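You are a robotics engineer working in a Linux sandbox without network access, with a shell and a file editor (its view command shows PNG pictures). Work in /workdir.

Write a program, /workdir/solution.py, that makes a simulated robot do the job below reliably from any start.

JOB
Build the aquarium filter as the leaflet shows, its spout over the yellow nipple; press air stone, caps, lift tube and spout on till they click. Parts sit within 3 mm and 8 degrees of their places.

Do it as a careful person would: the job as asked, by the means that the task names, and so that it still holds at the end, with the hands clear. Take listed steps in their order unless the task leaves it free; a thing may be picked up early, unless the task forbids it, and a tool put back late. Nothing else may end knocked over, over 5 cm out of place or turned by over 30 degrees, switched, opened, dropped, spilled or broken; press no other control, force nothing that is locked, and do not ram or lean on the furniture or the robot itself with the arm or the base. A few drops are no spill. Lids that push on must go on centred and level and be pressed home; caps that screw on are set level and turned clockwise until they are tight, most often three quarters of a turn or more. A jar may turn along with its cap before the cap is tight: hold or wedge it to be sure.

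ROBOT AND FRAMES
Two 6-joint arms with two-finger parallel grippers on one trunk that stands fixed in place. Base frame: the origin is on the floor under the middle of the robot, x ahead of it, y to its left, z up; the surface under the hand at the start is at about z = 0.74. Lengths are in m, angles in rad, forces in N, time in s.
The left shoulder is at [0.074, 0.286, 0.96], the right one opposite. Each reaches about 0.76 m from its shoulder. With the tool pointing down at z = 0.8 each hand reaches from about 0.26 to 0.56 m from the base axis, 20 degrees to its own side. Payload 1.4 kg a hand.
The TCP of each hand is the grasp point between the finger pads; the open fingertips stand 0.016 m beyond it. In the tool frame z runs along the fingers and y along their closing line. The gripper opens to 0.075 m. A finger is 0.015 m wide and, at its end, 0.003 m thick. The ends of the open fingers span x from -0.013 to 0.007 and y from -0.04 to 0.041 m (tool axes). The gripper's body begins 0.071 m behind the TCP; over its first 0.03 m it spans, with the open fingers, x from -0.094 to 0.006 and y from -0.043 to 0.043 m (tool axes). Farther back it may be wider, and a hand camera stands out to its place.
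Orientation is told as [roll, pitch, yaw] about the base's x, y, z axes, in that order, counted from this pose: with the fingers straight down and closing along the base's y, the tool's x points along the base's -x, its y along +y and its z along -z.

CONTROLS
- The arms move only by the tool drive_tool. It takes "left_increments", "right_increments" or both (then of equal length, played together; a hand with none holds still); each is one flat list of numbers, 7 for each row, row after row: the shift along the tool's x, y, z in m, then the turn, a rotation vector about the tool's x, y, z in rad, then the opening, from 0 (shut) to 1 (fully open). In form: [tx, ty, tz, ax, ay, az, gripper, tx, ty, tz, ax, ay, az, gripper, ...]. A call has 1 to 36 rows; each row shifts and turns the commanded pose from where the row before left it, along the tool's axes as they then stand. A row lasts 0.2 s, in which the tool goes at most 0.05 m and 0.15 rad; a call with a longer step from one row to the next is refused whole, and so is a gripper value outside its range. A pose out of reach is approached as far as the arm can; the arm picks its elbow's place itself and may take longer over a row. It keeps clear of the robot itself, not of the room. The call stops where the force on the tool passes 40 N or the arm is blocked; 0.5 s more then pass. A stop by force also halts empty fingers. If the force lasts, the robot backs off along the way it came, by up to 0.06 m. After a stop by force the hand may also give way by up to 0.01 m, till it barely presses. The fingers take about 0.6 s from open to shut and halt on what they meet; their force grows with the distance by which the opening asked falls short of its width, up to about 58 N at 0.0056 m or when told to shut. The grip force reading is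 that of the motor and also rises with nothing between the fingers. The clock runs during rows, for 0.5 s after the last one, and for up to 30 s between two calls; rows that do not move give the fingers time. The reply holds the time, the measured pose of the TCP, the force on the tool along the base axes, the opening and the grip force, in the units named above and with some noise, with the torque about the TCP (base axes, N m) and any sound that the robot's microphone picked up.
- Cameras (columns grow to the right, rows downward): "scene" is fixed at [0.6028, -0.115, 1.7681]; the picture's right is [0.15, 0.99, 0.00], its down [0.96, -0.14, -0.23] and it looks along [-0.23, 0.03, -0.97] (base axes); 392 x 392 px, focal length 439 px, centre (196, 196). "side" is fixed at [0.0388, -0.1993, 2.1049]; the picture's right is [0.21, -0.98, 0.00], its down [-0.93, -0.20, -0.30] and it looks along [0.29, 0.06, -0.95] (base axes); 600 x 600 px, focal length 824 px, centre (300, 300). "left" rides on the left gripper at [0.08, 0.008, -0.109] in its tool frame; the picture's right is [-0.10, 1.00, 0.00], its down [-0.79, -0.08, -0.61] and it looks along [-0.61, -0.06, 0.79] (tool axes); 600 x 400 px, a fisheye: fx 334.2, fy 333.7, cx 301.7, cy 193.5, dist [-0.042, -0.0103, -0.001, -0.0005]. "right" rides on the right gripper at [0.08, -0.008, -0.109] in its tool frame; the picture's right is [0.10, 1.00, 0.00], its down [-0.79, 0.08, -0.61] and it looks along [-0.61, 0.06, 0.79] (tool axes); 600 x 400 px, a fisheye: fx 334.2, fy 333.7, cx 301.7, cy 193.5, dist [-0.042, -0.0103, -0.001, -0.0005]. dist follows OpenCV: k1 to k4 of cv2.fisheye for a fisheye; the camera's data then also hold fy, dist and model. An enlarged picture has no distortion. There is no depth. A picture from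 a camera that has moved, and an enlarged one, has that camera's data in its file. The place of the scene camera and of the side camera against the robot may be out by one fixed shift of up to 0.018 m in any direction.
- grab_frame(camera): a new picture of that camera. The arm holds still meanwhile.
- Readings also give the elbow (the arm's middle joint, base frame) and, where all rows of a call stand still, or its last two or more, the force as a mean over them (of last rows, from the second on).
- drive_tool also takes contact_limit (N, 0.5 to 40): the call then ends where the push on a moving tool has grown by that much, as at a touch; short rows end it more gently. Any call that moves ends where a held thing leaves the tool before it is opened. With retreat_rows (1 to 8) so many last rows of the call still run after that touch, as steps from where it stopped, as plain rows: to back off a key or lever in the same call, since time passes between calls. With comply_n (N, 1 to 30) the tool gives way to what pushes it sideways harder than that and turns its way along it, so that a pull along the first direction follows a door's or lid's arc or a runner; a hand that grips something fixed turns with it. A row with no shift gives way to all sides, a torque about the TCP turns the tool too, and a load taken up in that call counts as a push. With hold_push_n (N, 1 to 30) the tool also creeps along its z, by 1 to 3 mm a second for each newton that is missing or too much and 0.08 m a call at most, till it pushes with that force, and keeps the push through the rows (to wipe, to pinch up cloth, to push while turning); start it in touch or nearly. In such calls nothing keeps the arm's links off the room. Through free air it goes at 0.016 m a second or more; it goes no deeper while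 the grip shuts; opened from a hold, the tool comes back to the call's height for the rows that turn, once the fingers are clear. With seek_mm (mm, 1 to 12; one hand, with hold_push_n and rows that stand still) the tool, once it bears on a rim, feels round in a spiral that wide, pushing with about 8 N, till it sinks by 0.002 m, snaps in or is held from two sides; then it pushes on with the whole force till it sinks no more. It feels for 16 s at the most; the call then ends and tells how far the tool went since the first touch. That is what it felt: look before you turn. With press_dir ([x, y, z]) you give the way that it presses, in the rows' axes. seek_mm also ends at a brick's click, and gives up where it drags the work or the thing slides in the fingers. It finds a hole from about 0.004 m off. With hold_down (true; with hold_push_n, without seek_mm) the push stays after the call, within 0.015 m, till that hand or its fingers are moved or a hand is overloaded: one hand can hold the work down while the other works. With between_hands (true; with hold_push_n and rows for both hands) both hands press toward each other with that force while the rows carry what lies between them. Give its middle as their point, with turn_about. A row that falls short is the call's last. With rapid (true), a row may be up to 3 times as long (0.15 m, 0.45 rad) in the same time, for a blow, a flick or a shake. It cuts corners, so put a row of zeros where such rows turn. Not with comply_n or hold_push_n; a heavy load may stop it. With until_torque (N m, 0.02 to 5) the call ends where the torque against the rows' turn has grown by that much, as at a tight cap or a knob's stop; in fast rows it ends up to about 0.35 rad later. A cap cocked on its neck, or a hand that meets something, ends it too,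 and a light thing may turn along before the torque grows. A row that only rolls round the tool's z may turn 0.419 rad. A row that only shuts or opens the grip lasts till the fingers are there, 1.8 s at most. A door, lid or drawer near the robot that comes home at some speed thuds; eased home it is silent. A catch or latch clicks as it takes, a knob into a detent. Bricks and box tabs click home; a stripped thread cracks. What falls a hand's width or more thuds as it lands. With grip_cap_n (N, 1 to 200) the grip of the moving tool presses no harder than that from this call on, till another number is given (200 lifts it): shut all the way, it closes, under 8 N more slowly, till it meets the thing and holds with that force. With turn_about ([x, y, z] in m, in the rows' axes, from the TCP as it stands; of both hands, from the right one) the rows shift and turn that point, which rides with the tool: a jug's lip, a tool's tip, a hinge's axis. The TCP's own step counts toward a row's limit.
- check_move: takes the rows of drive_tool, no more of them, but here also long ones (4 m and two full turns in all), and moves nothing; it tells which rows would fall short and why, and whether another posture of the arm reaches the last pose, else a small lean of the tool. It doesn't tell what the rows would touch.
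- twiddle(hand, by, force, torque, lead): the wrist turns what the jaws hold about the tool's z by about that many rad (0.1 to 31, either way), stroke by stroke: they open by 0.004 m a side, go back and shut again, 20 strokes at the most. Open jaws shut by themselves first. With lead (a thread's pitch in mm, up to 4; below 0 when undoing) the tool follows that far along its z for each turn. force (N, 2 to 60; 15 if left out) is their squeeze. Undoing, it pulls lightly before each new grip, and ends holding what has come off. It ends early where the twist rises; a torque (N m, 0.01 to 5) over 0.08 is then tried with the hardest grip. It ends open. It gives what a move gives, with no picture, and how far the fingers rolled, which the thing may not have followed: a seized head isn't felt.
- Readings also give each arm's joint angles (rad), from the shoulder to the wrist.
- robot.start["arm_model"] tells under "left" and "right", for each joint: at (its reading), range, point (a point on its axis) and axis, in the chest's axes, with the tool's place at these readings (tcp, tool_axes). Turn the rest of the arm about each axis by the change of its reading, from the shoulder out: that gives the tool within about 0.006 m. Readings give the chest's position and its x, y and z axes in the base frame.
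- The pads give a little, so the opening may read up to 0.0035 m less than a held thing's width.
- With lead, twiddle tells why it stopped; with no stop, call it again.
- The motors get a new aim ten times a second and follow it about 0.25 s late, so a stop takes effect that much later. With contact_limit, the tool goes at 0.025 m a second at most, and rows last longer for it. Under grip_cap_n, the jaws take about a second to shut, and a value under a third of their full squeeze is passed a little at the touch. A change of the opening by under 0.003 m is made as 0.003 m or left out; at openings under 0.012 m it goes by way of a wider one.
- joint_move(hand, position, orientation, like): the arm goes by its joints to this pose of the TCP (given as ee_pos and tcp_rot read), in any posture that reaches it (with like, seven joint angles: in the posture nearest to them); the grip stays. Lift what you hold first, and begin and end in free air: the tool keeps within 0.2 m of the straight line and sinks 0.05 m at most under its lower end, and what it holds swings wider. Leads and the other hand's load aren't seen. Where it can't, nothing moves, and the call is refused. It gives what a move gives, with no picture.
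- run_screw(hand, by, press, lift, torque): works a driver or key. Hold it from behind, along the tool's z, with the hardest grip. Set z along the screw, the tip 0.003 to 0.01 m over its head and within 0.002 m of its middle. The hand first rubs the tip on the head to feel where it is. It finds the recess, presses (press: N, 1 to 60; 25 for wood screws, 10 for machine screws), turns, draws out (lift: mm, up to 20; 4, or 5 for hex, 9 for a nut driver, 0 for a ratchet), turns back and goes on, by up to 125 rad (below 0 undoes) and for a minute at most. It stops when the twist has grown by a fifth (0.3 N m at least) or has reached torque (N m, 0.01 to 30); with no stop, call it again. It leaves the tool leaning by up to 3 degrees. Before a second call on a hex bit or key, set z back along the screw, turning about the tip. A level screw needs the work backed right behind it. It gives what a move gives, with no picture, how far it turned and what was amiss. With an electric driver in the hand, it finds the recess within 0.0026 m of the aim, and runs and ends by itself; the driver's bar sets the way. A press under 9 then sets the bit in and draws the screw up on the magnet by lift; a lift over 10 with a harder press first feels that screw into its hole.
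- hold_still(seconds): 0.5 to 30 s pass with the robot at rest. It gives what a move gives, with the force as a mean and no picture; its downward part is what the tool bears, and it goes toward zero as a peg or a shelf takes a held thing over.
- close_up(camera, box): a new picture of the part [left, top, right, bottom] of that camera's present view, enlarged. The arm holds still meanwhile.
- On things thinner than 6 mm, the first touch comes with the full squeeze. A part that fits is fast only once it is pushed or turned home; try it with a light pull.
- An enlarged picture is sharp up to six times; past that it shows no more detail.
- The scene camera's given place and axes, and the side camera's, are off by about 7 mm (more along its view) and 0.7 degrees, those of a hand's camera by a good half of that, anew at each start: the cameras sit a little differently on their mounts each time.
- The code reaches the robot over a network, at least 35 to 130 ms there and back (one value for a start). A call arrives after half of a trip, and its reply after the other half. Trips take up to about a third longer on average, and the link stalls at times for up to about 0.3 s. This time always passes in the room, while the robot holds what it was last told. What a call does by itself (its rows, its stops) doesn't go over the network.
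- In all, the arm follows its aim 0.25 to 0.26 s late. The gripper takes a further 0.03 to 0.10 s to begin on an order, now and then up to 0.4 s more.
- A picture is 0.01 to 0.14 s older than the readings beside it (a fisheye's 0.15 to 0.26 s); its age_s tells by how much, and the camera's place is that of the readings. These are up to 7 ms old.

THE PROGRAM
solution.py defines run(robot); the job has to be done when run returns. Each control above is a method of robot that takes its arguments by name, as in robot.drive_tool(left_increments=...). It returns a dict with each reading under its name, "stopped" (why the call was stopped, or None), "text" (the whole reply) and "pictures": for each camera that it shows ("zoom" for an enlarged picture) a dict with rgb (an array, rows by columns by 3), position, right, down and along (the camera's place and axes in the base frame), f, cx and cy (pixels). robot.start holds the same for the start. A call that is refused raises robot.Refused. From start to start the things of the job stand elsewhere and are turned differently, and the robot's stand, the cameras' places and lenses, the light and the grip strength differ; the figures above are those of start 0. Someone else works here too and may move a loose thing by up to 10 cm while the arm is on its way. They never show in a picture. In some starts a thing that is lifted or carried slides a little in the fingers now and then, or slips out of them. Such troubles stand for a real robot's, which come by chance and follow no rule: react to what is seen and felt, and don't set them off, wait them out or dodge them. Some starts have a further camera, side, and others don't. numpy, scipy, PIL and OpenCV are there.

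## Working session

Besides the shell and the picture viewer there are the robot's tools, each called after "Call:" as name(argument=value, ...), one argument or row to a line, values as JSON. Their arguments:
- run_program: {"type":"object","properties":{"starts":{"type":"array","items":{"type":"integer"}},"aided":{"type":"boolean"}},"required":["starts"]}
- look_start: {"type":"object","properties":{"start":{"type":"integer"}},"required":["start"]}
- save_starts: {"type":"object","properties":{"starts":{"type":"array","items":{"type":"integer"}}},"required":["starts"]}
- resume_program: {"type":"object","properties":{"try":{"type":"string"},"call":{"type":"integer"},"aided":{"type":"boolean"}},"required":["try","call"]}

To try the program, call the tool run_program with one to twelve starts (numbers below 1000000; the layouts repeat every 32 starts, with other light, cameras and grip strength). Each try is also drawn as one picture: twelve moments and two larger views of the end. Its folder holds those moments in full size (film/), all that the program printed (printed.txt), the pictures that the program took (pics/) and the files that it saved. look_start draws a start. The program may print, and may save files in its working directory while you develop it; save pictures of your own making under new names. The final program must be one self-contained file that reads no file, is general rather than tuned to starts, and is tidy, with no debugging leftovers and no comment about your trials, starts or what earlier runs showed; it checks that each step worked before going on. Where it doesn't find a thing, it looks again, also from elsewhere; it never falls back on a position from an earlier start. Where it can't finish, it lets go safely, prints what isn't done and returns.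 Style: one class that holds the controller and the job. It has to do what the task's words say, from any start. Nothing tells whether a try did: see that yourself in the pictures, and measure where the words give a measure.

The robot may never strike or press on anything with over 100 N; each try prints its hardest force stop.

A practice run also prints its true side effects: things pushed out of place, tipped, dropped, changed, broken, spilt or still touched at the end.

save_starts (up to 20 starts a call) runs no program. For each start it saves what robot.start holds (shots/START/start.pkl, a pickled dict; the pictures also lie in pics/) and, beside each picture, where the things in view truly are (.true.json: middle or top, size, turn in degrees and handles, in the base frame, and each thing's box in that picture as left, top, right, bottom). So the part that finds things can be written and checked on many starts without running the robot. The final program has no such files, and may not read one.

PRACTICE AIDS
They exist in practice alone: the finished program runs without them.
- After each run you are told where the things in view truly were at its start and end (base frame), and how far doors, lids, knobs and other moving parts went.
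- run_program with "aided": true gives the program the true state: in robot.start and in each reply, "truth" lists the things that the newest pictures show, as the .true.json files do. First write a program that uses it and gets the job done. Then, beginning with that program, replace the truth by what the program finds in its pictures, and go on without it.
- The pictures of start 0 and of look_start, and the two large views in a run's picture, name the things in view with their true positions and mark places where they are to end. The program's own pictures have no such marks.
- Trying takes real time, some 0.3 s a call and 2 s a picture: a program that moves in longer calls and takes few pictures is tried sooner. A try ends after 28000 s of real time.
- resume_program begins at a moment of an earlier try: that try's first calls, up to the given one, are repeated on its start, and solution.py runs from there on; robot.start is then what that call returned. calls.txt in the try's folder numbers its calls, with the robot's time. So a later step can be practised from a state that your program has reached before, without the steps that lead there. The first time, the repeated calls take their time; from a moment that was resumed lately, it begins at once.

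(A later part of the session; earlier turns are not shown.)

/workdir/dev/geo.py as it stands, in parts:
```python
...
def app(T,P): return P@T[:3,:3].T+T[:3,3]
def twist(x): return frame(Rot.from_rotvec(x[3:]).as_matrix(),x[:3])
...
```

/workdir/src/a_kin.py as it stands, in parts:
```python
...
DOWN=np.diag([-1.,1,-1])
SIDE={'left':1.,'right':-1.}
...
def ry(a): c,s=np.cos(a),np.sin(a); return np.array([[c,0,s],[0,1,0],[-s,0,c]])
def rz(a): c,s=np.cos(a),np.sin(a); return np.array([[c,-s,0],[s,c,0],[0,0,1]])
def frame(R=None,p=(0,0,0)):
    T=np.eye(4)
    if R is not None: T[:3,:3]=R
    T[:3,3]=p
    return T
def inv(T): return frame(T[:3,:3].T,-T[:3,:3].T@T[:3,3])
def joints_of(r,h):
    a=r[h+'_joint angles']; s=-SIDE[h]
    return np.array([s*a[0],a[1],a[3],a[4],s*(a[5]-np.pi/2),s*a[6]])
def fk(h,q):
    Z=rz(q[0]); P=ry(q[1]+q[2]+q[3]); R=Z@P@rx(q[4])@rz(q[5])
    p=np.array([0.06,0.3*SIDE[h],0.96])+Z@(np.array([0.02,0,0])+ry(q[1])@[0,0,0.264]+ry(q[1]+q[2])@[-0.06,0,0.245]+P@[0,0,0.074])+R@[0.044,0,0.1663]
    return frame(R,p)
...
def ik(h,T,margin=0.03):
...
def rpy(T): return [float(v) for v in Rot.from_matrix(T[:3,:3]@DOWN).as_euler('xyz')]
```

```bash
cd /workdir; cat > dev/errfit.py <<'E'
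exec(open('/workdir/dev/geo.py').read())
import sys
def lg(T): return np.r_[T[:3,3],Rot.from_matrix(T[:3,:3]).as_rotvec()]
def grav(h,q):
    def U(q):
        T=fk(h,q);e=0.264*np.cos(q[1]);w=e+(ry(q[1]+q[2])@[-.06,0,.245])[2]
        return 9.8*(1.3*e/2+0.9*(e+w)/2+0.45*(w+.04*np.cos(q[1:4].sum()))+0.4*(w+.074*np.cos(q[1:4].sum()))+0.6*(app(T,np.array([-.04,0,-.09]))[2]))
    return np.array([(U(q+e)-U(q-e))/2e-4 for e in np.eye(6)*1e-4])
for s in sys.argv[1:]:
  L=pickle.load(open(f'/tmp/cam{s}.pkl','rb'))
  for hand in SIDE:
    rows=[];qp=None
    for h,Tc,r,T0,T1,H,w in L:
        if h!=hand: continue
        q=joints_of(r,h);F=fk(h,q);X=inv(F)@T0;dq=q-qp if qp is not None else 0*q;qp=q
        if np.sqrt(np.diag(np.linalg.inv(H)))[:3].max()>.5e-3: continue
        J=np.array([lg(inv(T0)@fk(h,q+e)@X)/1e-5 for e in np.eye(6)*1e-5]).T
        B=frame(None,[.06,.3*SIDE[h],.96]);JB=np.array([lg(inv(T0)@B@twist(e)@inv(B)@T0)/1e-5 for e in np.eye(6)*1e-5]).T
        JT=np.array([lg(inv(X)@twist(e)@X)/1e-5 for e in np.eye(6)*1e-5]).T
        g=grav(h,q);lag=ik(h,Tc)-q
        rows.append(dict(y=lg(inv(T0)@T1),W=np.linalg.cholesky(np.linalg.inv(np.linalg.inv(H)*4+JT@np.diag([.3e-3]*3+[.001]*3)**2@JT.T)).T,JT=JT,off=J,eye=JT,base=JB,sag=(J*g/np.array([1,5,3,1,1,1]))[:,1:5],lash=J*np.sign(lag),gsign=(J*np.tanh(g/.03))[:,3:5],scale=J*q,h1=np.c_[J*np.sin(q),J*np.cos(q)],h2=np.c_[J*np.sin(2*q),J*np.cos(2*q)]))
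    print(s,hand,len(rows))
    for keys in(['eye'],['eye','off'],['eye','off','base'],['eye','off','sag'],['eye','off','lash'],['eye','off','gsign'],['eye','off','scale'],['eye','off','sag','lash'],['eye','off','sag','gsign'],['eye','off','sag','scale'],['eye','off','sag','lash','gsign']):
        A=np.vstack([r['W']@np.hstack([r[k] for k in keys]) for r in rows]);y=np.concatenate([r['W']@r['y'] for r in rows])
        x=np.linalg.solve(A.T@A+np.eye(A.shape[1])/.03**2,A.T@y)
        e=np.array([np.linalg.solve(r['JT'],r['y']-np.hstack([r[k] for k in keys])@x) for r in rows])
        print('  ',' '.join(keys).ljust(25),'chi %.2f'%np.sqrt(((A@x-y)**2).sum()/(len(y)-len(x))),(e.std(0)*1e3).round(1))
    print((x*1e3).round(1))
E
python3 dev/errfit.py 0 21
```

```text
0 left 25
   eye                       chi 4.45 [1.2 1.7 1.6 4.8 6.1 4.2]
   eye off                   chi 2.69 [0.9 1.  1.4 3.4 3.3 3.5]
   eye off base              chi 1.56 [0.5 0.6 0.5 2.2 2.4 2.6]
   eye off sag               chi 2.55 [0.9 0.9 1.3 3.1 3.  3.3]
   eye off lash              chi 2.60 [0.9 1.  1.4 3.4 3.1 3. ]
   eye off gsign             chi 2.69 [0.9 1.  1.4 3.4 3.3 3.4]
   eye off scale             chi 2.37 [0.9 0.9 1.3 2.9 2.9 3.4]
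   eye off sag lash          chi 2.43 [0.9 0.9 1.3 3.1 2.8 2.8]
   eye off sag gsign         chi 2.57 [0.9 0.9 1.3 3.1 3.  3.3]
   eye off sag scale         chi 2.37 [0.9 0.9 1.3 2.9 2.7 3.4]
   eye off sag lash gsign    chi 2.45 [0.9 0.9 1.3 3.1 2.8 2.8]
[  0.4  -0.1  -5.2  -9.9   1.1  14.5   7.9 -11.1  30.7  -5.8  18.1  14.5  -5.9  13.1 -11.8   0.6  -1.3  -0.9   0.1  -0.   -0.6  -0.8  -0.7  -0.3]
0 right 23
   eye                       chi 21.49 [ 3.3  3.7  3.1 41.3 24.1 26. ]
   eye off                   chi 5.41 [1.9 3.  2.8 3.5 3.9 2.8]
   eye off base              chi 1.67 [0.6 0.6 0.5 1.8 1.1 2.1]
   eye off sag               chi 4.77 [1.6 2.8 1.9 4.  5.8 3.1]
   eye off lash              chi 5.34 [1.8 2.9 2.5 3.8 4.7 3.4]
   eye off gsign             chi 5.38 [1.7 3.  2.8 3.3 4.1 3.2]
   eye off scale             chi 4.39 [1.6 2.  1.8 4.6 5.9 4.7]
   eye off sag lash          chi 4.86 [1.6 2.7 1.9 3.9 5.9 3.4]
   eye off sag gsign         chi 4.81 [1.7 2.8 1.9 4.  5.7 3.1]
   eye off sag scale         chi 4.37 [1.4 2.  1.8 4.3 5.7 4.7]
   eye off sag lash gsign    chi 4.90 [1.7 2.7 1.9 3.9 5.7 3.4]
[  8.2   2.3 -12.6   8.8  -5.8  -1.1  18.2 -68.9  82.3 -91.5  11.3  -1.  -17.4  12.3  -8.4 -22.8   0.7  -1.6  -1.3   0.7   0.    0.2  -1.2  -0.4]
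21 left 26
   eye                       chi 5.61 [1.4 1.6 2.  8.4 6.  5.9]
   eye off                   chi 2.75 [1.2 1.1 1.5 2.9 4.2 2.3]
   eye off base              chi 1.75 [0.5 0.8 0.7 1.9 3.2 2.3]
   eye off sag               chi 2.44 [1.1 1.  1.5 2.9 3.  2.2]
   eye off lash              chi 2.63 [1.2 1.  1.4 2.6 3.7 2.1]
   eye off gsign             chi 2.52 [1.1 1.  1.5 2.7 3.6 2.2]
   eye off scale             chi 2.63 [1.2 1.  1.6 2.5 3.8 2.3]
   eye off sag lash          chi 2.36 [1.1 0.9 1.4 2.7 2.9 2.1]
   eye off sag gsign         chi 2.43 [1.  0.9 1.5 2.8 3.  2.1]
   eye off sag scale         chi 2.44 [1.1 0.9 1.5 2.8 2.8 2. ]
   eye off sag lash gsign    chi 2.35 [1.  0.9 1.4 2.6 2.9 2. ]
[  4.3  -2.5  -0.3   5.1   7.2 -20.2  10.5   3.2 -11.3  10.5  10.7 -20.3  -1.8  -4.5  -8.2   2.4  -1.3  -0.2  -0.5  -0.1  -0.6  -0.8  -1.4  -0.2]
21 right 26
   eye                       chi 24.00 [ 6.5  6.2  4.9 45.5 28.1 19.7]
   eye off                   chi 6.17 [1.9 3.  3.  6.2 4.4 2.3]
   eye off base              chi 2.23 [0.9 0.9 0.7 3.4 2.2 2.3]
   eye off sag               chi 5.52 [1.5 2.8 2.5 7.3 4.7 2.9]
   eye off lash              chi 5.86 [1.8 2.8 2.7 5.7 4.9 1.9]
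   eye off gsign             chi 5.87 [1.8 2.9 2.9 6.8 3.8 2.5]
   eye off scale             chi 5.23 [1.7 2.  2.5 8.1 5.1 3.9]
   eye off sag lash          chi 5.10 [1.5 2.5 2.2 6.6 5.2 2. ]
   eye off sag gsign         chi 5.49 [1.5 2.7 2.4 7.4 4.5 2.9]
   eye off sag scale         chi 5.12 [1.6 2.  2.4 7.2 5.1 3.8]
   eye off sag lash gsign    chi 5.03 [1.4 2.5 2.2 6.6 5.  1.8]
[ -6.8  -3.1   7.2  -9.5  -2.9   1.9 -36.9  45.2 -53.2  60.7 -39.3   1.7  10.4 -16.4  -6.4  -7.7  -3.8   0.4   1.8   3.2  -4.5  -1.7  -4.7   1.9]
```

```bash
cd /workdir; cat > dev/errfit2.py <<'E'
exec(open('/workdir/dev/errfit.py').read().split('for s in sys')[0])
from scipy.optimize import least_squares
N=dict(eye=6,off=6,bt=3,br=3,sag=4,lash=6,gsign=2,scale=6,h1=12,h2=12,tcp=3)
for s in sys.argv[1:]:
  L=pickle.load(open(f'/tmp/cam{s}.pkl','rb'))
  for hand in SIDE:
    rows=[]
    for h,Tc,r,T0,T1,H,w in L:
        if h!=hand or np.sqrt(np.diag(np.linalg.inv(H)))[:3].max()>.5e-3: continue
        q=joints_of(r,h);F=fk(h,q);X=inv(F)@T0
        JT=np.array([lg(inv(X)@twist(e)@X)/1e-5 for e in np.eye(6)*1e-5]).T
        rows.append(NS(q=q,X=X,T1=T1,g=grav(h,q),lag=ik(h,Tc)-q,JT=JT,W=np.linalg.cholesky(np.linalg.inv(np.linalg.inv(H)*4+JT@np.diag([.2e-3]*3+[.0005]*3)**2@JT.T)).T))
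    print(s,hand,len(rows))
    for extra in([],['bt'],['bt','br'],['bt','sag'],['bt','lash'],['bt','sag','lash'],['bt','sag','lash','gsign'],['bt','sag','lash','br'],['bt','sag','lash','scale'],['bt','sag','lash','h2']):
        keys=['eye','off']+extra
        def err(x):
            p={k:np.zeros(n) for k,n in N.items()};i=0
            for k in keys: p[k]=x[i:i+N[k]];i+=N[k]
            out=[]
            for r in rows:
                q=r.q+p['off']+np.r_[0,p['sag'],0]*r.g+p['lash']*np.sign(r.lag)+np.r_[0,0,0,p['gsign'],0]*np.tanh(r.g/.03)+p['scale']*r.q+p['h2'][:6]*np.sin(2*r.q)+p['h2'][6:]*np.cos(2*r.q)
                B=frame(None,[.06,.3*SIDE[hand],.96])
                out.append(lg(inv(B@twist(np.r_[p['bt'],p['br']])@inv(B)@fk(hand,q)@r.X@twist(p['eye']))@r.T1))
            return out,p
        f=lambda x:np.concatenate([r.W@e for r,e in zip(rows,err(x)[0])]+[x/.05])
        o=least_squares(f,np.zeros(sum(N[k] for k in keys)),method='lm',x_scale=.01,ftol=1e-4);E,p=err(o.x)
        e=np.array([np.linalg.solve(r.JT,e) for r,e in zip(rows,E)])
        print('  ',' '.join(extra).ljust(20),'chi %.2f'%np.sqrt(2*o.cost/(6*len(rows)-len(o.x))),(e.std(0)*1e3).round(2))
        if extra==['bt','sag','lash','gsign']: keep={k:(p[k]*1e3).round(1).tolist() for k in keys}
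    print(keep)
E
python3 dev/errfit2.py 21 >/tmp/o21 & python3 dev/errfit2.py 0; wait; cat /tmp/o21
```

```text
0 left 25
                        chi 3.82 [1.01 1.07 1.39 3.48 3.78 3.47]
   bt                   chi 3.76 [1.08 1.08 1.49 3.63 4.2  3.6 ]
   bt br                chi 2.21 [0.53 0.61 0.49 2.24 2.39 2.6 ]
   bt sag               chi 3.42 [0.96 0.9  1.43 3.11 3.84 3.49]
   bt lash              chi 3.62 [1.1  1.02 1.46 3.64 4.07 3.18]
   bt sag lash          chi 3.24 [0.92 0.85 1.42 3.01 3.77 3.12]
   bt sag lash gsign    chi 3.26 [0.91 0.86 1.42 3.   3.77 3.1 ]
   bt sag lash br       chi 1.63 [0.45 0.52 0.52 2.06 1.65 1.75]
   bt sag lash scale    chi 3.00 [0.9  0.78 1.38 2.63 3.44 3.15]
   bt sag lash h2       chi 2.89 [0.86 0.78 1.14 2.61 3.31 3.05]
{'eye': [2.3, 2.8, -4.8, 1.3, -16.8, 41.5], 'off': [6.1, -25.5, 43.7, -7.0, 20.5, -15.7], 'bt': [4.0, -0.6, 0.2], 'sag': [-1.9, 4.5, -12.5, -5.4], 'lash': [-1.2, -1.2, -0.2, 0.0, -0.6, -0.7], 'gsign': [-0.3, -0.6]}
0 right 23
                        chi 7.34 [1.95 2.97 2.48 3.41 3.89 2.8 ]
   bt                   chi 2.76 [0.68 0.62 0.66 1.87 2.08 2.13]
   bt br                chi 2.54 [0.62 0.58 0.49 1.88 1.17 2.07]
   bt sag               chi 2.58 [0.63 0.62 0.55 1.99 2.17 2.08]
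   bt lash              chi 2.21 [0.57 0.49 0.58 1.73 1.83 1.4 ]
   bt sag lash          chi 2.04 [0.53 0.46 0.55 1.51 1.71 1.41]
   bt sag lash gsign    chi 1.97 [0.52 0.46 0.58 1.5  1.35 1.29]
   bt sag lash br       chi 1.48 [0.46 0.33 0.37 1.43 0.92 0.99]
   bt sag lash scale    chi 2.06 [0.5  0.46 0.52 1.5  1.66 1.4 ]
   bt sag lash h2       chi 2.00 [0.5  0.43 0.5  1.42 1.67 1.37]
{'eye': [-2.8, 1.0, -9.3, -3.1, 16.4, -27.2], 'off': [5.3, -17.4, 29.4, -85.4, 12.5, 16.9], 'bt': [-16.5, 0.8, 0.8], 'sag': [-1.0, 3.0, -8.4, -0.8], 'lash': [-1.9, -1.2, -1.2, -0.2, -1.1, -0.9], 'gsign': [-1.5, -1.0]}
21 left 26
                        chi 3.91 [1.13 1.23 1.55 3.43 4.42 2.23]
   bt                   chi 3.41 [1.03 1.12 1.14 3.84 5.05 2.4 ]
   bt br                chi 2.51 [0.52 0.82 0.72 2.13 3.22 2.24]
   bt sag               chi 2.94 [1.   0.91 1.28 3.43 3.75 2.06]
   bt lash              chi 3.19 [0.99 1.   1.13 3.3  4.69 2.42]
   bt sag lash          chi 2.80 [0.96 0.87 1.19 3.11 3.71 2.18]
   bt sag lash gsign    chi 2.80 [0.94 0.87 1.2  3.05 3.71 2.15]
   bt sag lash br       chi 1.57 [0.49 0.57 0.56 1.17 1.98 1.34]
   bt sag lash scale    chi 2.78 [0.98 0.82 1.12 3.01 3.73 1.96]
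   bt sag lash h2       chi 2.70 [0.95 0.82 1.03 2.84 3.62 1.76]
{'eye': [-10.3, -2.2, -3.4, 6.5, 32.3, -46.1], 'off': [4.6, -11.1, 5.7, 13.4, 13.0, 10.4], 'bt': [5.2, 1.8, -0.9], 'sag': [-1.1, 0.3, -8.1, -3.3], 'lash': [-1.2, 0.1, 0.2, -0.3, -0.7, -0.7], 'gsign': [-1.0, -0.4]}
21 right 26
                        chi 8.92 [1.74 2.98 3.15 6.34 4.42 2.28]
   bt                   chi 3.37 [0.98 0.89 0.74 3.74 2.75 2.36]
   bt br                chi 3.23 [0.91 0.88 0.71 3.37 2.17 2.23]
   bt sag               chi 2.71 [0.91 0.87 0.68 3.19 3.11 2.13]
   bt lash              chi 2.84 [0.74 0.85 0.62 3.66 2.64 1.99]
   bt sag lash          chi 2.18 [0.71 0.83 0.58 2.59 2.82 1.68]
   bt sag lash gsign    chi 2.09 [0.71 0.79 0.59 2.76 2.34 1.67]
   bt sag lash br       chi 1.95 [0.57 0.76 0.52 2.22 2.24 1.37]
   bt sag lash scale    chi 2.08 [0.72 0.76 0.63 2.46 2.84 1.53]
   bt sag lash h2       chi 2.03 [0.71 0.77 0.61 2.77 2.61 1.54]
{'eye': [9.2, 0.8, 4.7, -3.4, -48.9, 63.8], 'off': [-15.5, -21.5, 22.4, 66.8, -42.2, -59.2], 'bt': [19.4, -2.2, -5.8], 'sag': [-1.3, 1.4, -7.0, -1.4], 'lash': [-2.0, -0.8, -0.3, -0.3, -1.4, -0.5], 'gsign': [-1.9, -0.8]}
```

```bash
cd /workdir; cat >> src/a_kin.py <<'E'
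def lg(T): return np.r_[T[:3,3],Rot.from_matrix(T[:3,:3]).as_rotvec()]
def jac(h,q):
    T=fk(h,q);J=np.array([lg(inv(T)@fk(h,q+e))/1e-6 for e in np.eye(6)*1e-6]).T
    return np.r_[T[:3,:3]@J[:3],T[:3,:3]@J[3:]]
def readq(r,h):
    q=joints_of(r,h);J=jac(h,q)[:3]
    return q+J.T@np.linalg.solve(J@J.T+np.eye(3)*(0.1/0.55)**2*0.3,np.array(r[h+'_ee_pos'])-fk(h,q)[:3,3])
E
cat > src/exp3.py <<'E'
def run(robot):
    np.set_printoptions(precision=1,suppress=True,linewidth=190)
    h='left';f=open('log.txt','w');log=[];S={}
    def jm(T):
        r=robot.joint_move(hand=h,position=[float(v) for v in T[:3,3]],orientation=rpy(T));S['c']=ik(h,T);S['q']=readq(r,h)
    def go(qs,tag,g=0,**k):
        rows=[]
        for q in qs: rows+=list(map(float,lg(inv(fk(h,S['c']))@fk(h,q))))+[g];S['c']=q
        r=robot.drive_tool(left_increments=rows,**k);S['q']=readq(r,h);r.pop('truth',0);log.append((tag,S['c'],S['q'],r));return r
    def line(a,b,n): return [a+(b-a)*(i+1)/n for i in range(n)]
    rng=np.random.default_rng(0)
    T0=frame(ry(-.4)@DOWN,[.52,.2,.89]);jm(T0);q0=S['c'];go([q0],'shut')
    band=np.array([.004,.013,.01,.003,.008,.005])
    for mode in('plain','ff','dither','dither2'):
        for i in range(7):
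            qt=ik(h,frame(None,rng.uniform(-.004,.004,3))@T0);errs=[]
            for it in range(3 if mode=='ff' else 1):
                e=qt-S['q']
                if mode=='plain': qs=line(S['c'],qt,2)
                if mode=='ff': qs=line(S['c'],qt+band*np.clip(e/.001,-1,1)*.8,3)
                if mode=='dither': qs=[qt+band*a*(-1)**k for k,a in enumerate(np.linspace(2.6,.6,9))]+[qt]
                if mode=='dither2': qs=[qt+band*[1,1,-1,1,1,1]*a*(-1)**k for k,a in enumerate(np.linspace(1.8,.6,6)) for _ in(0,1)]+[qt]
                go(qs,mode);errs+=[(fk(h,S['q'])-fk(h,qt))[:3,3]*1e3,(S['q']-qt)*1e3]
            print(mode,*errs,file=f)
    for tilt,x in((0.3,.47),):
        T=frame(rz(.5)@ry(-tilt)@DOWN,[x,.25,.79]);jm(frame(None,[0,0,.06])@T);go(line(S['c'],ik(h,T),3),'a')
        for i in range(14):
            T=frame(None,[0,0,-.01])@T;r=go(line(S['c'],ik(h,T),2),'press')
            print('cart',T[2,3].round(3),np.array(r[h+'_ee_pos'])*1e3,r[h+'_contact_force'],r[h+'_ft_torque'],(S['c']-S['q'])*1e3,r['stopped'],file=f)
            if r['stopped'] or np.linalg.norm(r[h+'_contact_force'])>30: print(r['text'],file=f);break
        robot.drive_tool(left_increments=[0,0,-.02,0,0,0,0]*8)
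    pickle.dump(log,open('log.pkl','wb'));f.close()
E
cat src/a_kin.py src/exp3.py > solution.py
cat > dev/k1.py <<'E'
exec(open('src/a_kin.py').read())
np.set_printoptions(precision=3,suppress=True,linewidth=190)
for s in(0,21):
  st,log=pickle.load(open(f'runs/005_start{s}/log.pkl','rb'))
  for hand in SIDE:
    L=[];W=[];W2=[]
    for h,T,r,pic in log:
        if h!=hand: continue
        q=readq(r,h);J=jac(h,q);L.append(ik(h,T)-q);W.append(J.T@np.r_[r[h+'_mean force'],r[h+'_ft_torque']])
    L=np.array(L);W=np.array(W)
    print(s,hand,'lag mean',L.mean(0)*1e3,'abs',abs(L-L.mean(0)).mean(0)*1e3);print('  K',np.array([np.polyfit(L[:,j],W[:,j],1)[0] for j in range(6)]),'corr',np.array([np.corrcoef(L[:,j],W[:,j])[0,1] for j in range(6)]))
E
python3 dev/k1.py
```

```text
0 left lag mean [ 0.015  1.878 -2.378 -0.894  0.007  0.278] abs [ 2.045 13.189 11.508  5.333  6.744  5.049]
  K [ -52.579   41.122 -122.55    85.52    -3.912   -9.813] corr [-0.514  0.849 -0.935  0.461 -0.366 -0.481]
0 right lag mean [-0.555 -1.3    1.379  0.163 -1.739 -0.071] abs [ 3.678 10.768  9.466  6.006  8.96   7.795]
  K [ -47.2     23.726 -115.865   53.141    3.105   -4.29 ] corr [-0.608  0.691 -0.97   0.434  0.347 -0.362]
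21 left lag mean [ 0.911  1.377 -1.733  0.121  1.738  1.071] abs [ 2.916 12.317 10.471  5.848  6.383  6.165]
  K [ -26.877   43.019 -133.779   59.861    2.729  -16.464] corr [-0.249  0.877 -0.92   0.337  0.184 -0.682]
21 right lag mean [-0.76   2.3   -2.472  0.358 -0.877  0.718] abs [ 2.954 11.193 11.171  8.073  5.811  4.906]
  K [ -27.511   42.288 -118.008   90.189    3.145  -11.151] corr [-0.322  0.835 -0.915  0.744  0.204 -0.389]
```

Call:
run_program(
  starts=[0],
  aided=true,
)

```text
start 0: the program crashed; ended at 35 s after 31 calls; force stops 0; side effects: none; picture: runs/007_start0/film.png
truly, at the start (base frame, m): green media cup middle [0.549, 0.071, 0.758], turned -92.0 degrees; ceramic filter ring middle [0.341, 0.164, 0.752], turned 55.0 degrees; green cup lid middle [0.599, 0.232, 0.747], turned -97.0 degrees; coarse black sponge middle [0.383, -0.101, 0.757], turned -92.0 degrees; fine blue sponge middle [0.465, 0.075, 0.752], turned -55.0 degrees; green media cup middle [0.36, -0.417, 0.758], turned -64.0 degrees; ceramic filter ring middle [0.593, -0.179, 0.752], turned -88.0 degrees; green cup lid middle [0.27, 0.076, 0.747], turned -74.0 degrees; coarse black sponge middle [0.315, -0.214, 0.757], turned 158.0 degrees; fine blue sponge middle [0.333, -0.306, 0.752], turned -83.0 degrees; black end cap middle [0.36, 0.028, 0.748], turned -26.0 degrees; black end cap middle [0.584, -0.241, 0.748], turned -56.0 degrees; blue air stone middle [0.405, -0.324, 0.747], turned 0.0 degrees; clear lift tube middle [0.49, -0.309, 0.755], turned -75.0 degrees; green outlet spout middle [0.575, -0.345, 0.755], turned 158.0 degrees; weighted filter base middle [0.48, -0.11, 0.81], turned -90.0 degrees
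truly, at the end (base frame, m): green media cup middle [0.549, 0.071, 0.758], turned -92.0 degrees; ceramic filter ring middle [0.341, 0.164, 0.752], turned 55.0 degrees; green cup lid middle [0.599, 0.232, 0.747], turned -97.0 degrees; coarse black sponge middle [0.383, -0.101, 0.757], turned -92.0 degrees; fine blue sponge middle [0.465, 0.075, 0.752], turned -55.0 degrees; green media cup middle [0.36, -0.417, 0.758], turned -64.0 degrees; ceramic filter ring middle [0.593, -0.179, 0.752], turned -88.0 degrees; green cup lid middle [0.27, 0.076, 0.747], turned -74.0 degrees; coarse black sponge middle [0.315, -0.214, 0.757], turned 158.0 degrees; fine blue sponge middle [0.333, -0.306, 0.752], turned -83.0 degrees; black end cap middle [0.36, 0.028, 0.748], turned -26.0 degrees; black end cap middle [0.584, -0.241, 0.748], turned -56.0 degrees; blue air stone middle [0.405, -0.324, 0.747], turned 0.0 degrees; clear lift tube middle [0.49, -0.309, 0.755], turned -75.0 degrees; green outlet spout middle [0.575, -0.345, 0.755], turned 158.0 degrees; marigold seed box middle [0.45, 0.405, 0.749], turned -86.0 degrees
Traceback (most recent call last):
  File "solution.py", line 64, in run
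    go(qs,mode);errs+=[(fk(h,S['q'])-fk(h,qt))[:3,3]*1e3,(S['q']-qt)*1e3]
    ~~^^^^^^^^^
  File "solution.py", line 50, in go
    r=robot.drive_tool(left_increments=rows,**k);S['q']=readq(r,h);r.pop('truth',0);log.append((tag,S['c'],S['q'],r));return r
Refused: row 2 steps farther than a row can; nothing moved
```

```bash
cd /workdir; cat $(ls -d runs/* | tail -1)/log.txt | grep -v "^right\|^chest"
```

```text
plain [-2.3  2.4  4. ] [  4.2 -15.    8.2   6.1   1.3   2.5]
plain [ 2.8  0.4 -2.2] [  1.7  12.4 -10.8  -1.9  -1.2   0.9]
plain [-1.8  1.2 -0. ] [ 1.  -6.7 10.7 -2.3 -1.6  0.2]
plain [-3.1  1.1  2.4] [ -0.1 -12.1   9.5   5.7  -2.6   0.6]
plain [-0.2  4.1  1.8] [  8.6 -11.3  12.1  -6.7   2.7   8.4]
plain [ 0.   0.3 -4. ] [ 0.  14.7 -9.8  7.8 -1.8 -0.4]
plain [-0.2  1.8 -0.6] [ 3.6  5.3 -7.5  9.6  1.2  6.2]
ff [ 0.1  1.  -3.2] [ 1.6  6.9  0.6 -2.3 -0.4  2.9] [-0.7  0.2 -2.6] [ 0.7  5.1  0.7  0.7  1.6 -1.1] [-0.1  0.1 -0. ] [ 0.1  0.4 -0.6  1.2 -0.2 -1.2]
ff [-0.9  1.7  0.6] [ 1.5 -9.3 13.2 -7.9 -4.2  1.7] [-0.  -0.6  0.7] [-1.6 -3.9  4.2 -4.1 -1.5 -1.2] [1.  1.3 0.5] [ 3.6 -0.7 -0.3 -2.3  0.8 -1.3]
ff [ 0.5 -0.2  1.3] [-0.6  0.1 -5.2  4.2 -2.3 -4.4] [0.3 0.1 1.1] [ 0.1 -0.  -4.3  4.3 -1.8 -4.5] [-0.  -0.6  1. ] [-1.7  0.  -4.   4.5 -1.9 -2.4]
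ff [-1.6  0.8 -2. ] [ 0.1  3.5  0.5  5.5 -1.7  1.4] [-1.2  0.2 -1.8] [-0.2  2.6  1.7  2.1  0.4  1.4] [1.8 0.1 1.1] [ 0.8  3.2 -8.9  2.3 -1.2 -1.7]
ff [ 0.5  1.  -0.6] [ 1.9  1.8 -0.6 -1.2 -0.7  1.1] [-0.3 -0.7 -0.8] [-0.9  2.  -0.6  0.7  1.6 -0.9] [-0.2  0.9 -1. ] [ 0.4  2.2 -0.2  1.  -4.2 -1. ]
ff [-0.7  0.1 -3.6] [ 1.2  5.1  4.9 -4.3  4.3  1.1] [ 0.5 -2.1  0.6] [-4.2  3.9 -8.9  5.5 -0.6 -1.9] [-1.5 -0.7 -2.2] [-2.4  1.2  5.9 -1.9 -0.9 -1.9]
ff [-0.7  0.5 -0.1] [-1.5 -0.3  0.3  3.4 -7.5 -5.2] [-0.9  0.4 -0.4] [1.  0.1 0.5 3.4 2.  1.6] [-0.7 -0.3  0. ] [-0.2 -0.2 -0.3  2.8  1.8 -0.3]
```

```bash
cd /workdir; ls; ls src dev runs; cat src/a_kin.py; cat src/exp3.py
```

```text
dev
pics
runs
shots
solution.py
src
start0
dev:
campose.py
dims.py
dims2.py
dims3.py
errfit.py
errfit2.py
geo.py
geo2.py
grip1.py
grip2.py
k1.py
kin0.py
kin1.py
mont.py
summ.py

runs:
003_start21
003_start29
003_start3
004_start0
005_start0
005_start21
006_start11
006_start16
006_start23
006_start27
007_start0

src:
a_kin.py
exp1.py
exp2.py
exp3.py
import numpy as np, cv2, time, pickle
from scipy.spatial.transform import Rotation as Rot
DOWN=np.diag([-1.,1,-1])
SIDE={'left':1.,'right':-1.}
def rx(a): c,s=np.cos(a),np.sin(a); return np.array([[1,0,0],[0,c,-s],[0,s,c]])
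def ry(a): c,s=np.cos(a),np.sin(a); return np.array([[c,0,s],[0,1,0],[-s,0,c]])
def rz(a): c,s=np.cos(a),np.sin(a); return np.array([[c,-s,0],[s,c,0],[0,0,1]])
def frame(R=None,p=(0,0,0)):
    T=np.eye(4)
    if R is not None: T[:3,:3]=R
    T[:3,3]=p
    return T
def inv(T): return frame(T[:3,:3].T,-T[:3,:3].T@T[:3,3])
def joints_of(r,h):
    a=r[h+'_joint angles']; s=-SIDE[h]
    return np.array([s*a[0],a[1],a[3],a[4],s*(a[5]-np.pi/2),s*a[6]])
def fk(h,q):
    Z=rz(q[0]); P=ry(q[1]+q[2]+q[3]); R=Z@P@rx(q[4])@rz(q[5])
    p=np.array([0.06,0.3*SIDE[h],0.96])+Z@(np.array([0.02,0,0])+ry(q[1])@[0,0,0.264]+ry(q[1]+q[2])@[-0.06,0,0.245]+P@[0,0,0.074])+R@[0.044,0,0.1663]
    return frame(R,p)
LO=np.array([-2.5,-1.536,0.26,-1.536,-1.536,-2.059]);HI=np.array([2.5,2.059,3.05,1.536,1.536,2.059])
def ik(h,T,margin=0.03):
    R=T[:3,:3]; w=T[:3,3]-R@[0.044,0,0.1663]-[0.06,0.3*SIDE[h],0.96]
    yaw=np.arctan2(w[1],w[0]); M=rz(-yaw)@R
    q5=np.arcsin(np.clip(-M[1,2],-1,1)); s=np.arctan2(M[0,2],M[2,2])%(2*np.pi); q6=np.arctan2(M[1,0],M[1,1])
    x=np.hypot(w[0],w[1])-0.02-0.074*np.sin(s); z=w[2]-0.074*np.cos(s)
    a,b=0.264,np.hypot(0.06,0.245)
    c=(x*x+z*z-a*a-b*b)/(2*a*b)
    if abs(c)>1: return None
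    e=np.arccos(c); q2=np.arctan2(x,z)-np.arctan2(b*np.sin(e),a+b*np.cos(e)); q3=e+np.arctan2(0.06,0.245)
    q=np.array([yaw,q2,q3,s-q2-q3,q5,q6])
    return q if np.all(q>LO+margin) and np.all(q<HI-margin) else None
def pose(r,h): return frame(Rot.from_euler('xyz',r[h+'_tcp_rot']).as_matrix()@DOWN,r[h+'_ee_pos'])
def rpy(T): return [float(v) for v in Rot.from_matrix(T[:3,:3]@DOWN).as_euler('xyz')]
def lg(T): return np.r_[T[:3,3],Rot.from_matrix(T[:3,:3]).as_rotvec()]
def jac(h,q):
    T=fk(h,q);J=np.array([lg(inv(T)@fk(h,q+e))/1e-6 for e in np.eye(6)*1e-6]).T
    return np.r_[T[:3,:3]@J[:3],T[:3,:3]@J[3:]]
def readq(r,h):
    q=joints_of(r,h);J=jac(h,q)[:3]
    return q+J.T@np.linalg.solve(J@J.T+np.eye(3)*(0.1/0.55)**2*0.3,np.array(r[h+'_ee_pos'])-fk(h,q)[:3,3])
def run(robot):
    np.set_printoptions(precision=1,suppress=True,linewidth=190)
    h='left';f=open('log.txt','w');log=[];S={}
    def jm(T):
        r=robot.joint_move(hand=h,position=[float(v) for v in T[:3,3]],orientation=rpy(T));S['c']=ik(h,T);S['q']=readq(r,h)
    def go(qs,tag,g=0,**k):
        rows=[]
        for q in qs: rows+=list(map(float,lg(inv(fk(h,S['c']))@fk(h,q))))+[g];S['c']=q
        r=robot.drive_tool(left_increments=rows,**k);S['q']=readq(r,h);r.pop('truth',0);log.append((tag,S['c'],S['q'],r));return r
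    def line(a,b,n): return [a+(b-a)*(i+1)/n for i in range(n)]
    rng=np.random.default_rng(0)
    T0=frame(ry(-.4)@DOWN,[.52,.2,.89]);jm(T0);q0=S['c'];go([q0],'shut')
    band=np.array([.004,.013,.01,.003,.008,.005])
    for mode in('plain','ff','dither','dither2'):
        for i in range(7):
            qt=ik(h,frame(None,rng.uniform(-.004,.004,3))@T0);errs=[]
            for it in range(3 if mode=='ff' else 1):
                e=qt-S['q']
                if mode=='plain': qs=line(S['c'],qt,2)
                if mode=='ff': qs=line(S['c'],qt+band*np.clip(e/.001,-1,1)*.8,3)
                if mode=='dither': qs=[qt+band*a*(-1)**k for k,a in enumerate(np.linspace(2.6,.6,9))]+[qt]
                if mode=='dither2': qs=[qt+band*[1,1,-1,1,1,1]*a*(-1)**k for k,a in enumerate(np.linspace(1.8,.6,6)) for _ in(0,1)]+[qt]
                go(qs,mode);errs+=[(fk(h,S['q'])-fk(h,qt))[:3,3]*1e3,(S['q']-qt)*1e3]
            print(mode,*errs,file=f)
    for tilt,x in((0.3,.47),):
        T=frame(rz(.5)@ry(-tilt)@DOWN,[x,.25,.79]);jm(frame(None,[0,0,.06])@T);go(line(S['c'],ik(h,T),3),'a')
        for i in range(14):
            T=frame(None,[0,0,-.01])@T;r=go(line(S['c'],ik(h,T),2),'press')
            print('cart',T[2,3].round(3),np.array(r[h+'_ee_pos'])*1e3,r[h+'_contact_force'],r[h+'_ft_torque'],(S['c']-S['q'])*1e3,r['stopped'],file=f)
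            if r['stopped'] or np.linalg.norm(r[h+'_contact_force'])>30: print(r['text'],file=f);break
        robot.drive_tool(left_increments=[0,0,-.02,0,0,0,0]*8)
    pickle.dump(log,open('log.pkl','wb'));f.close()
```

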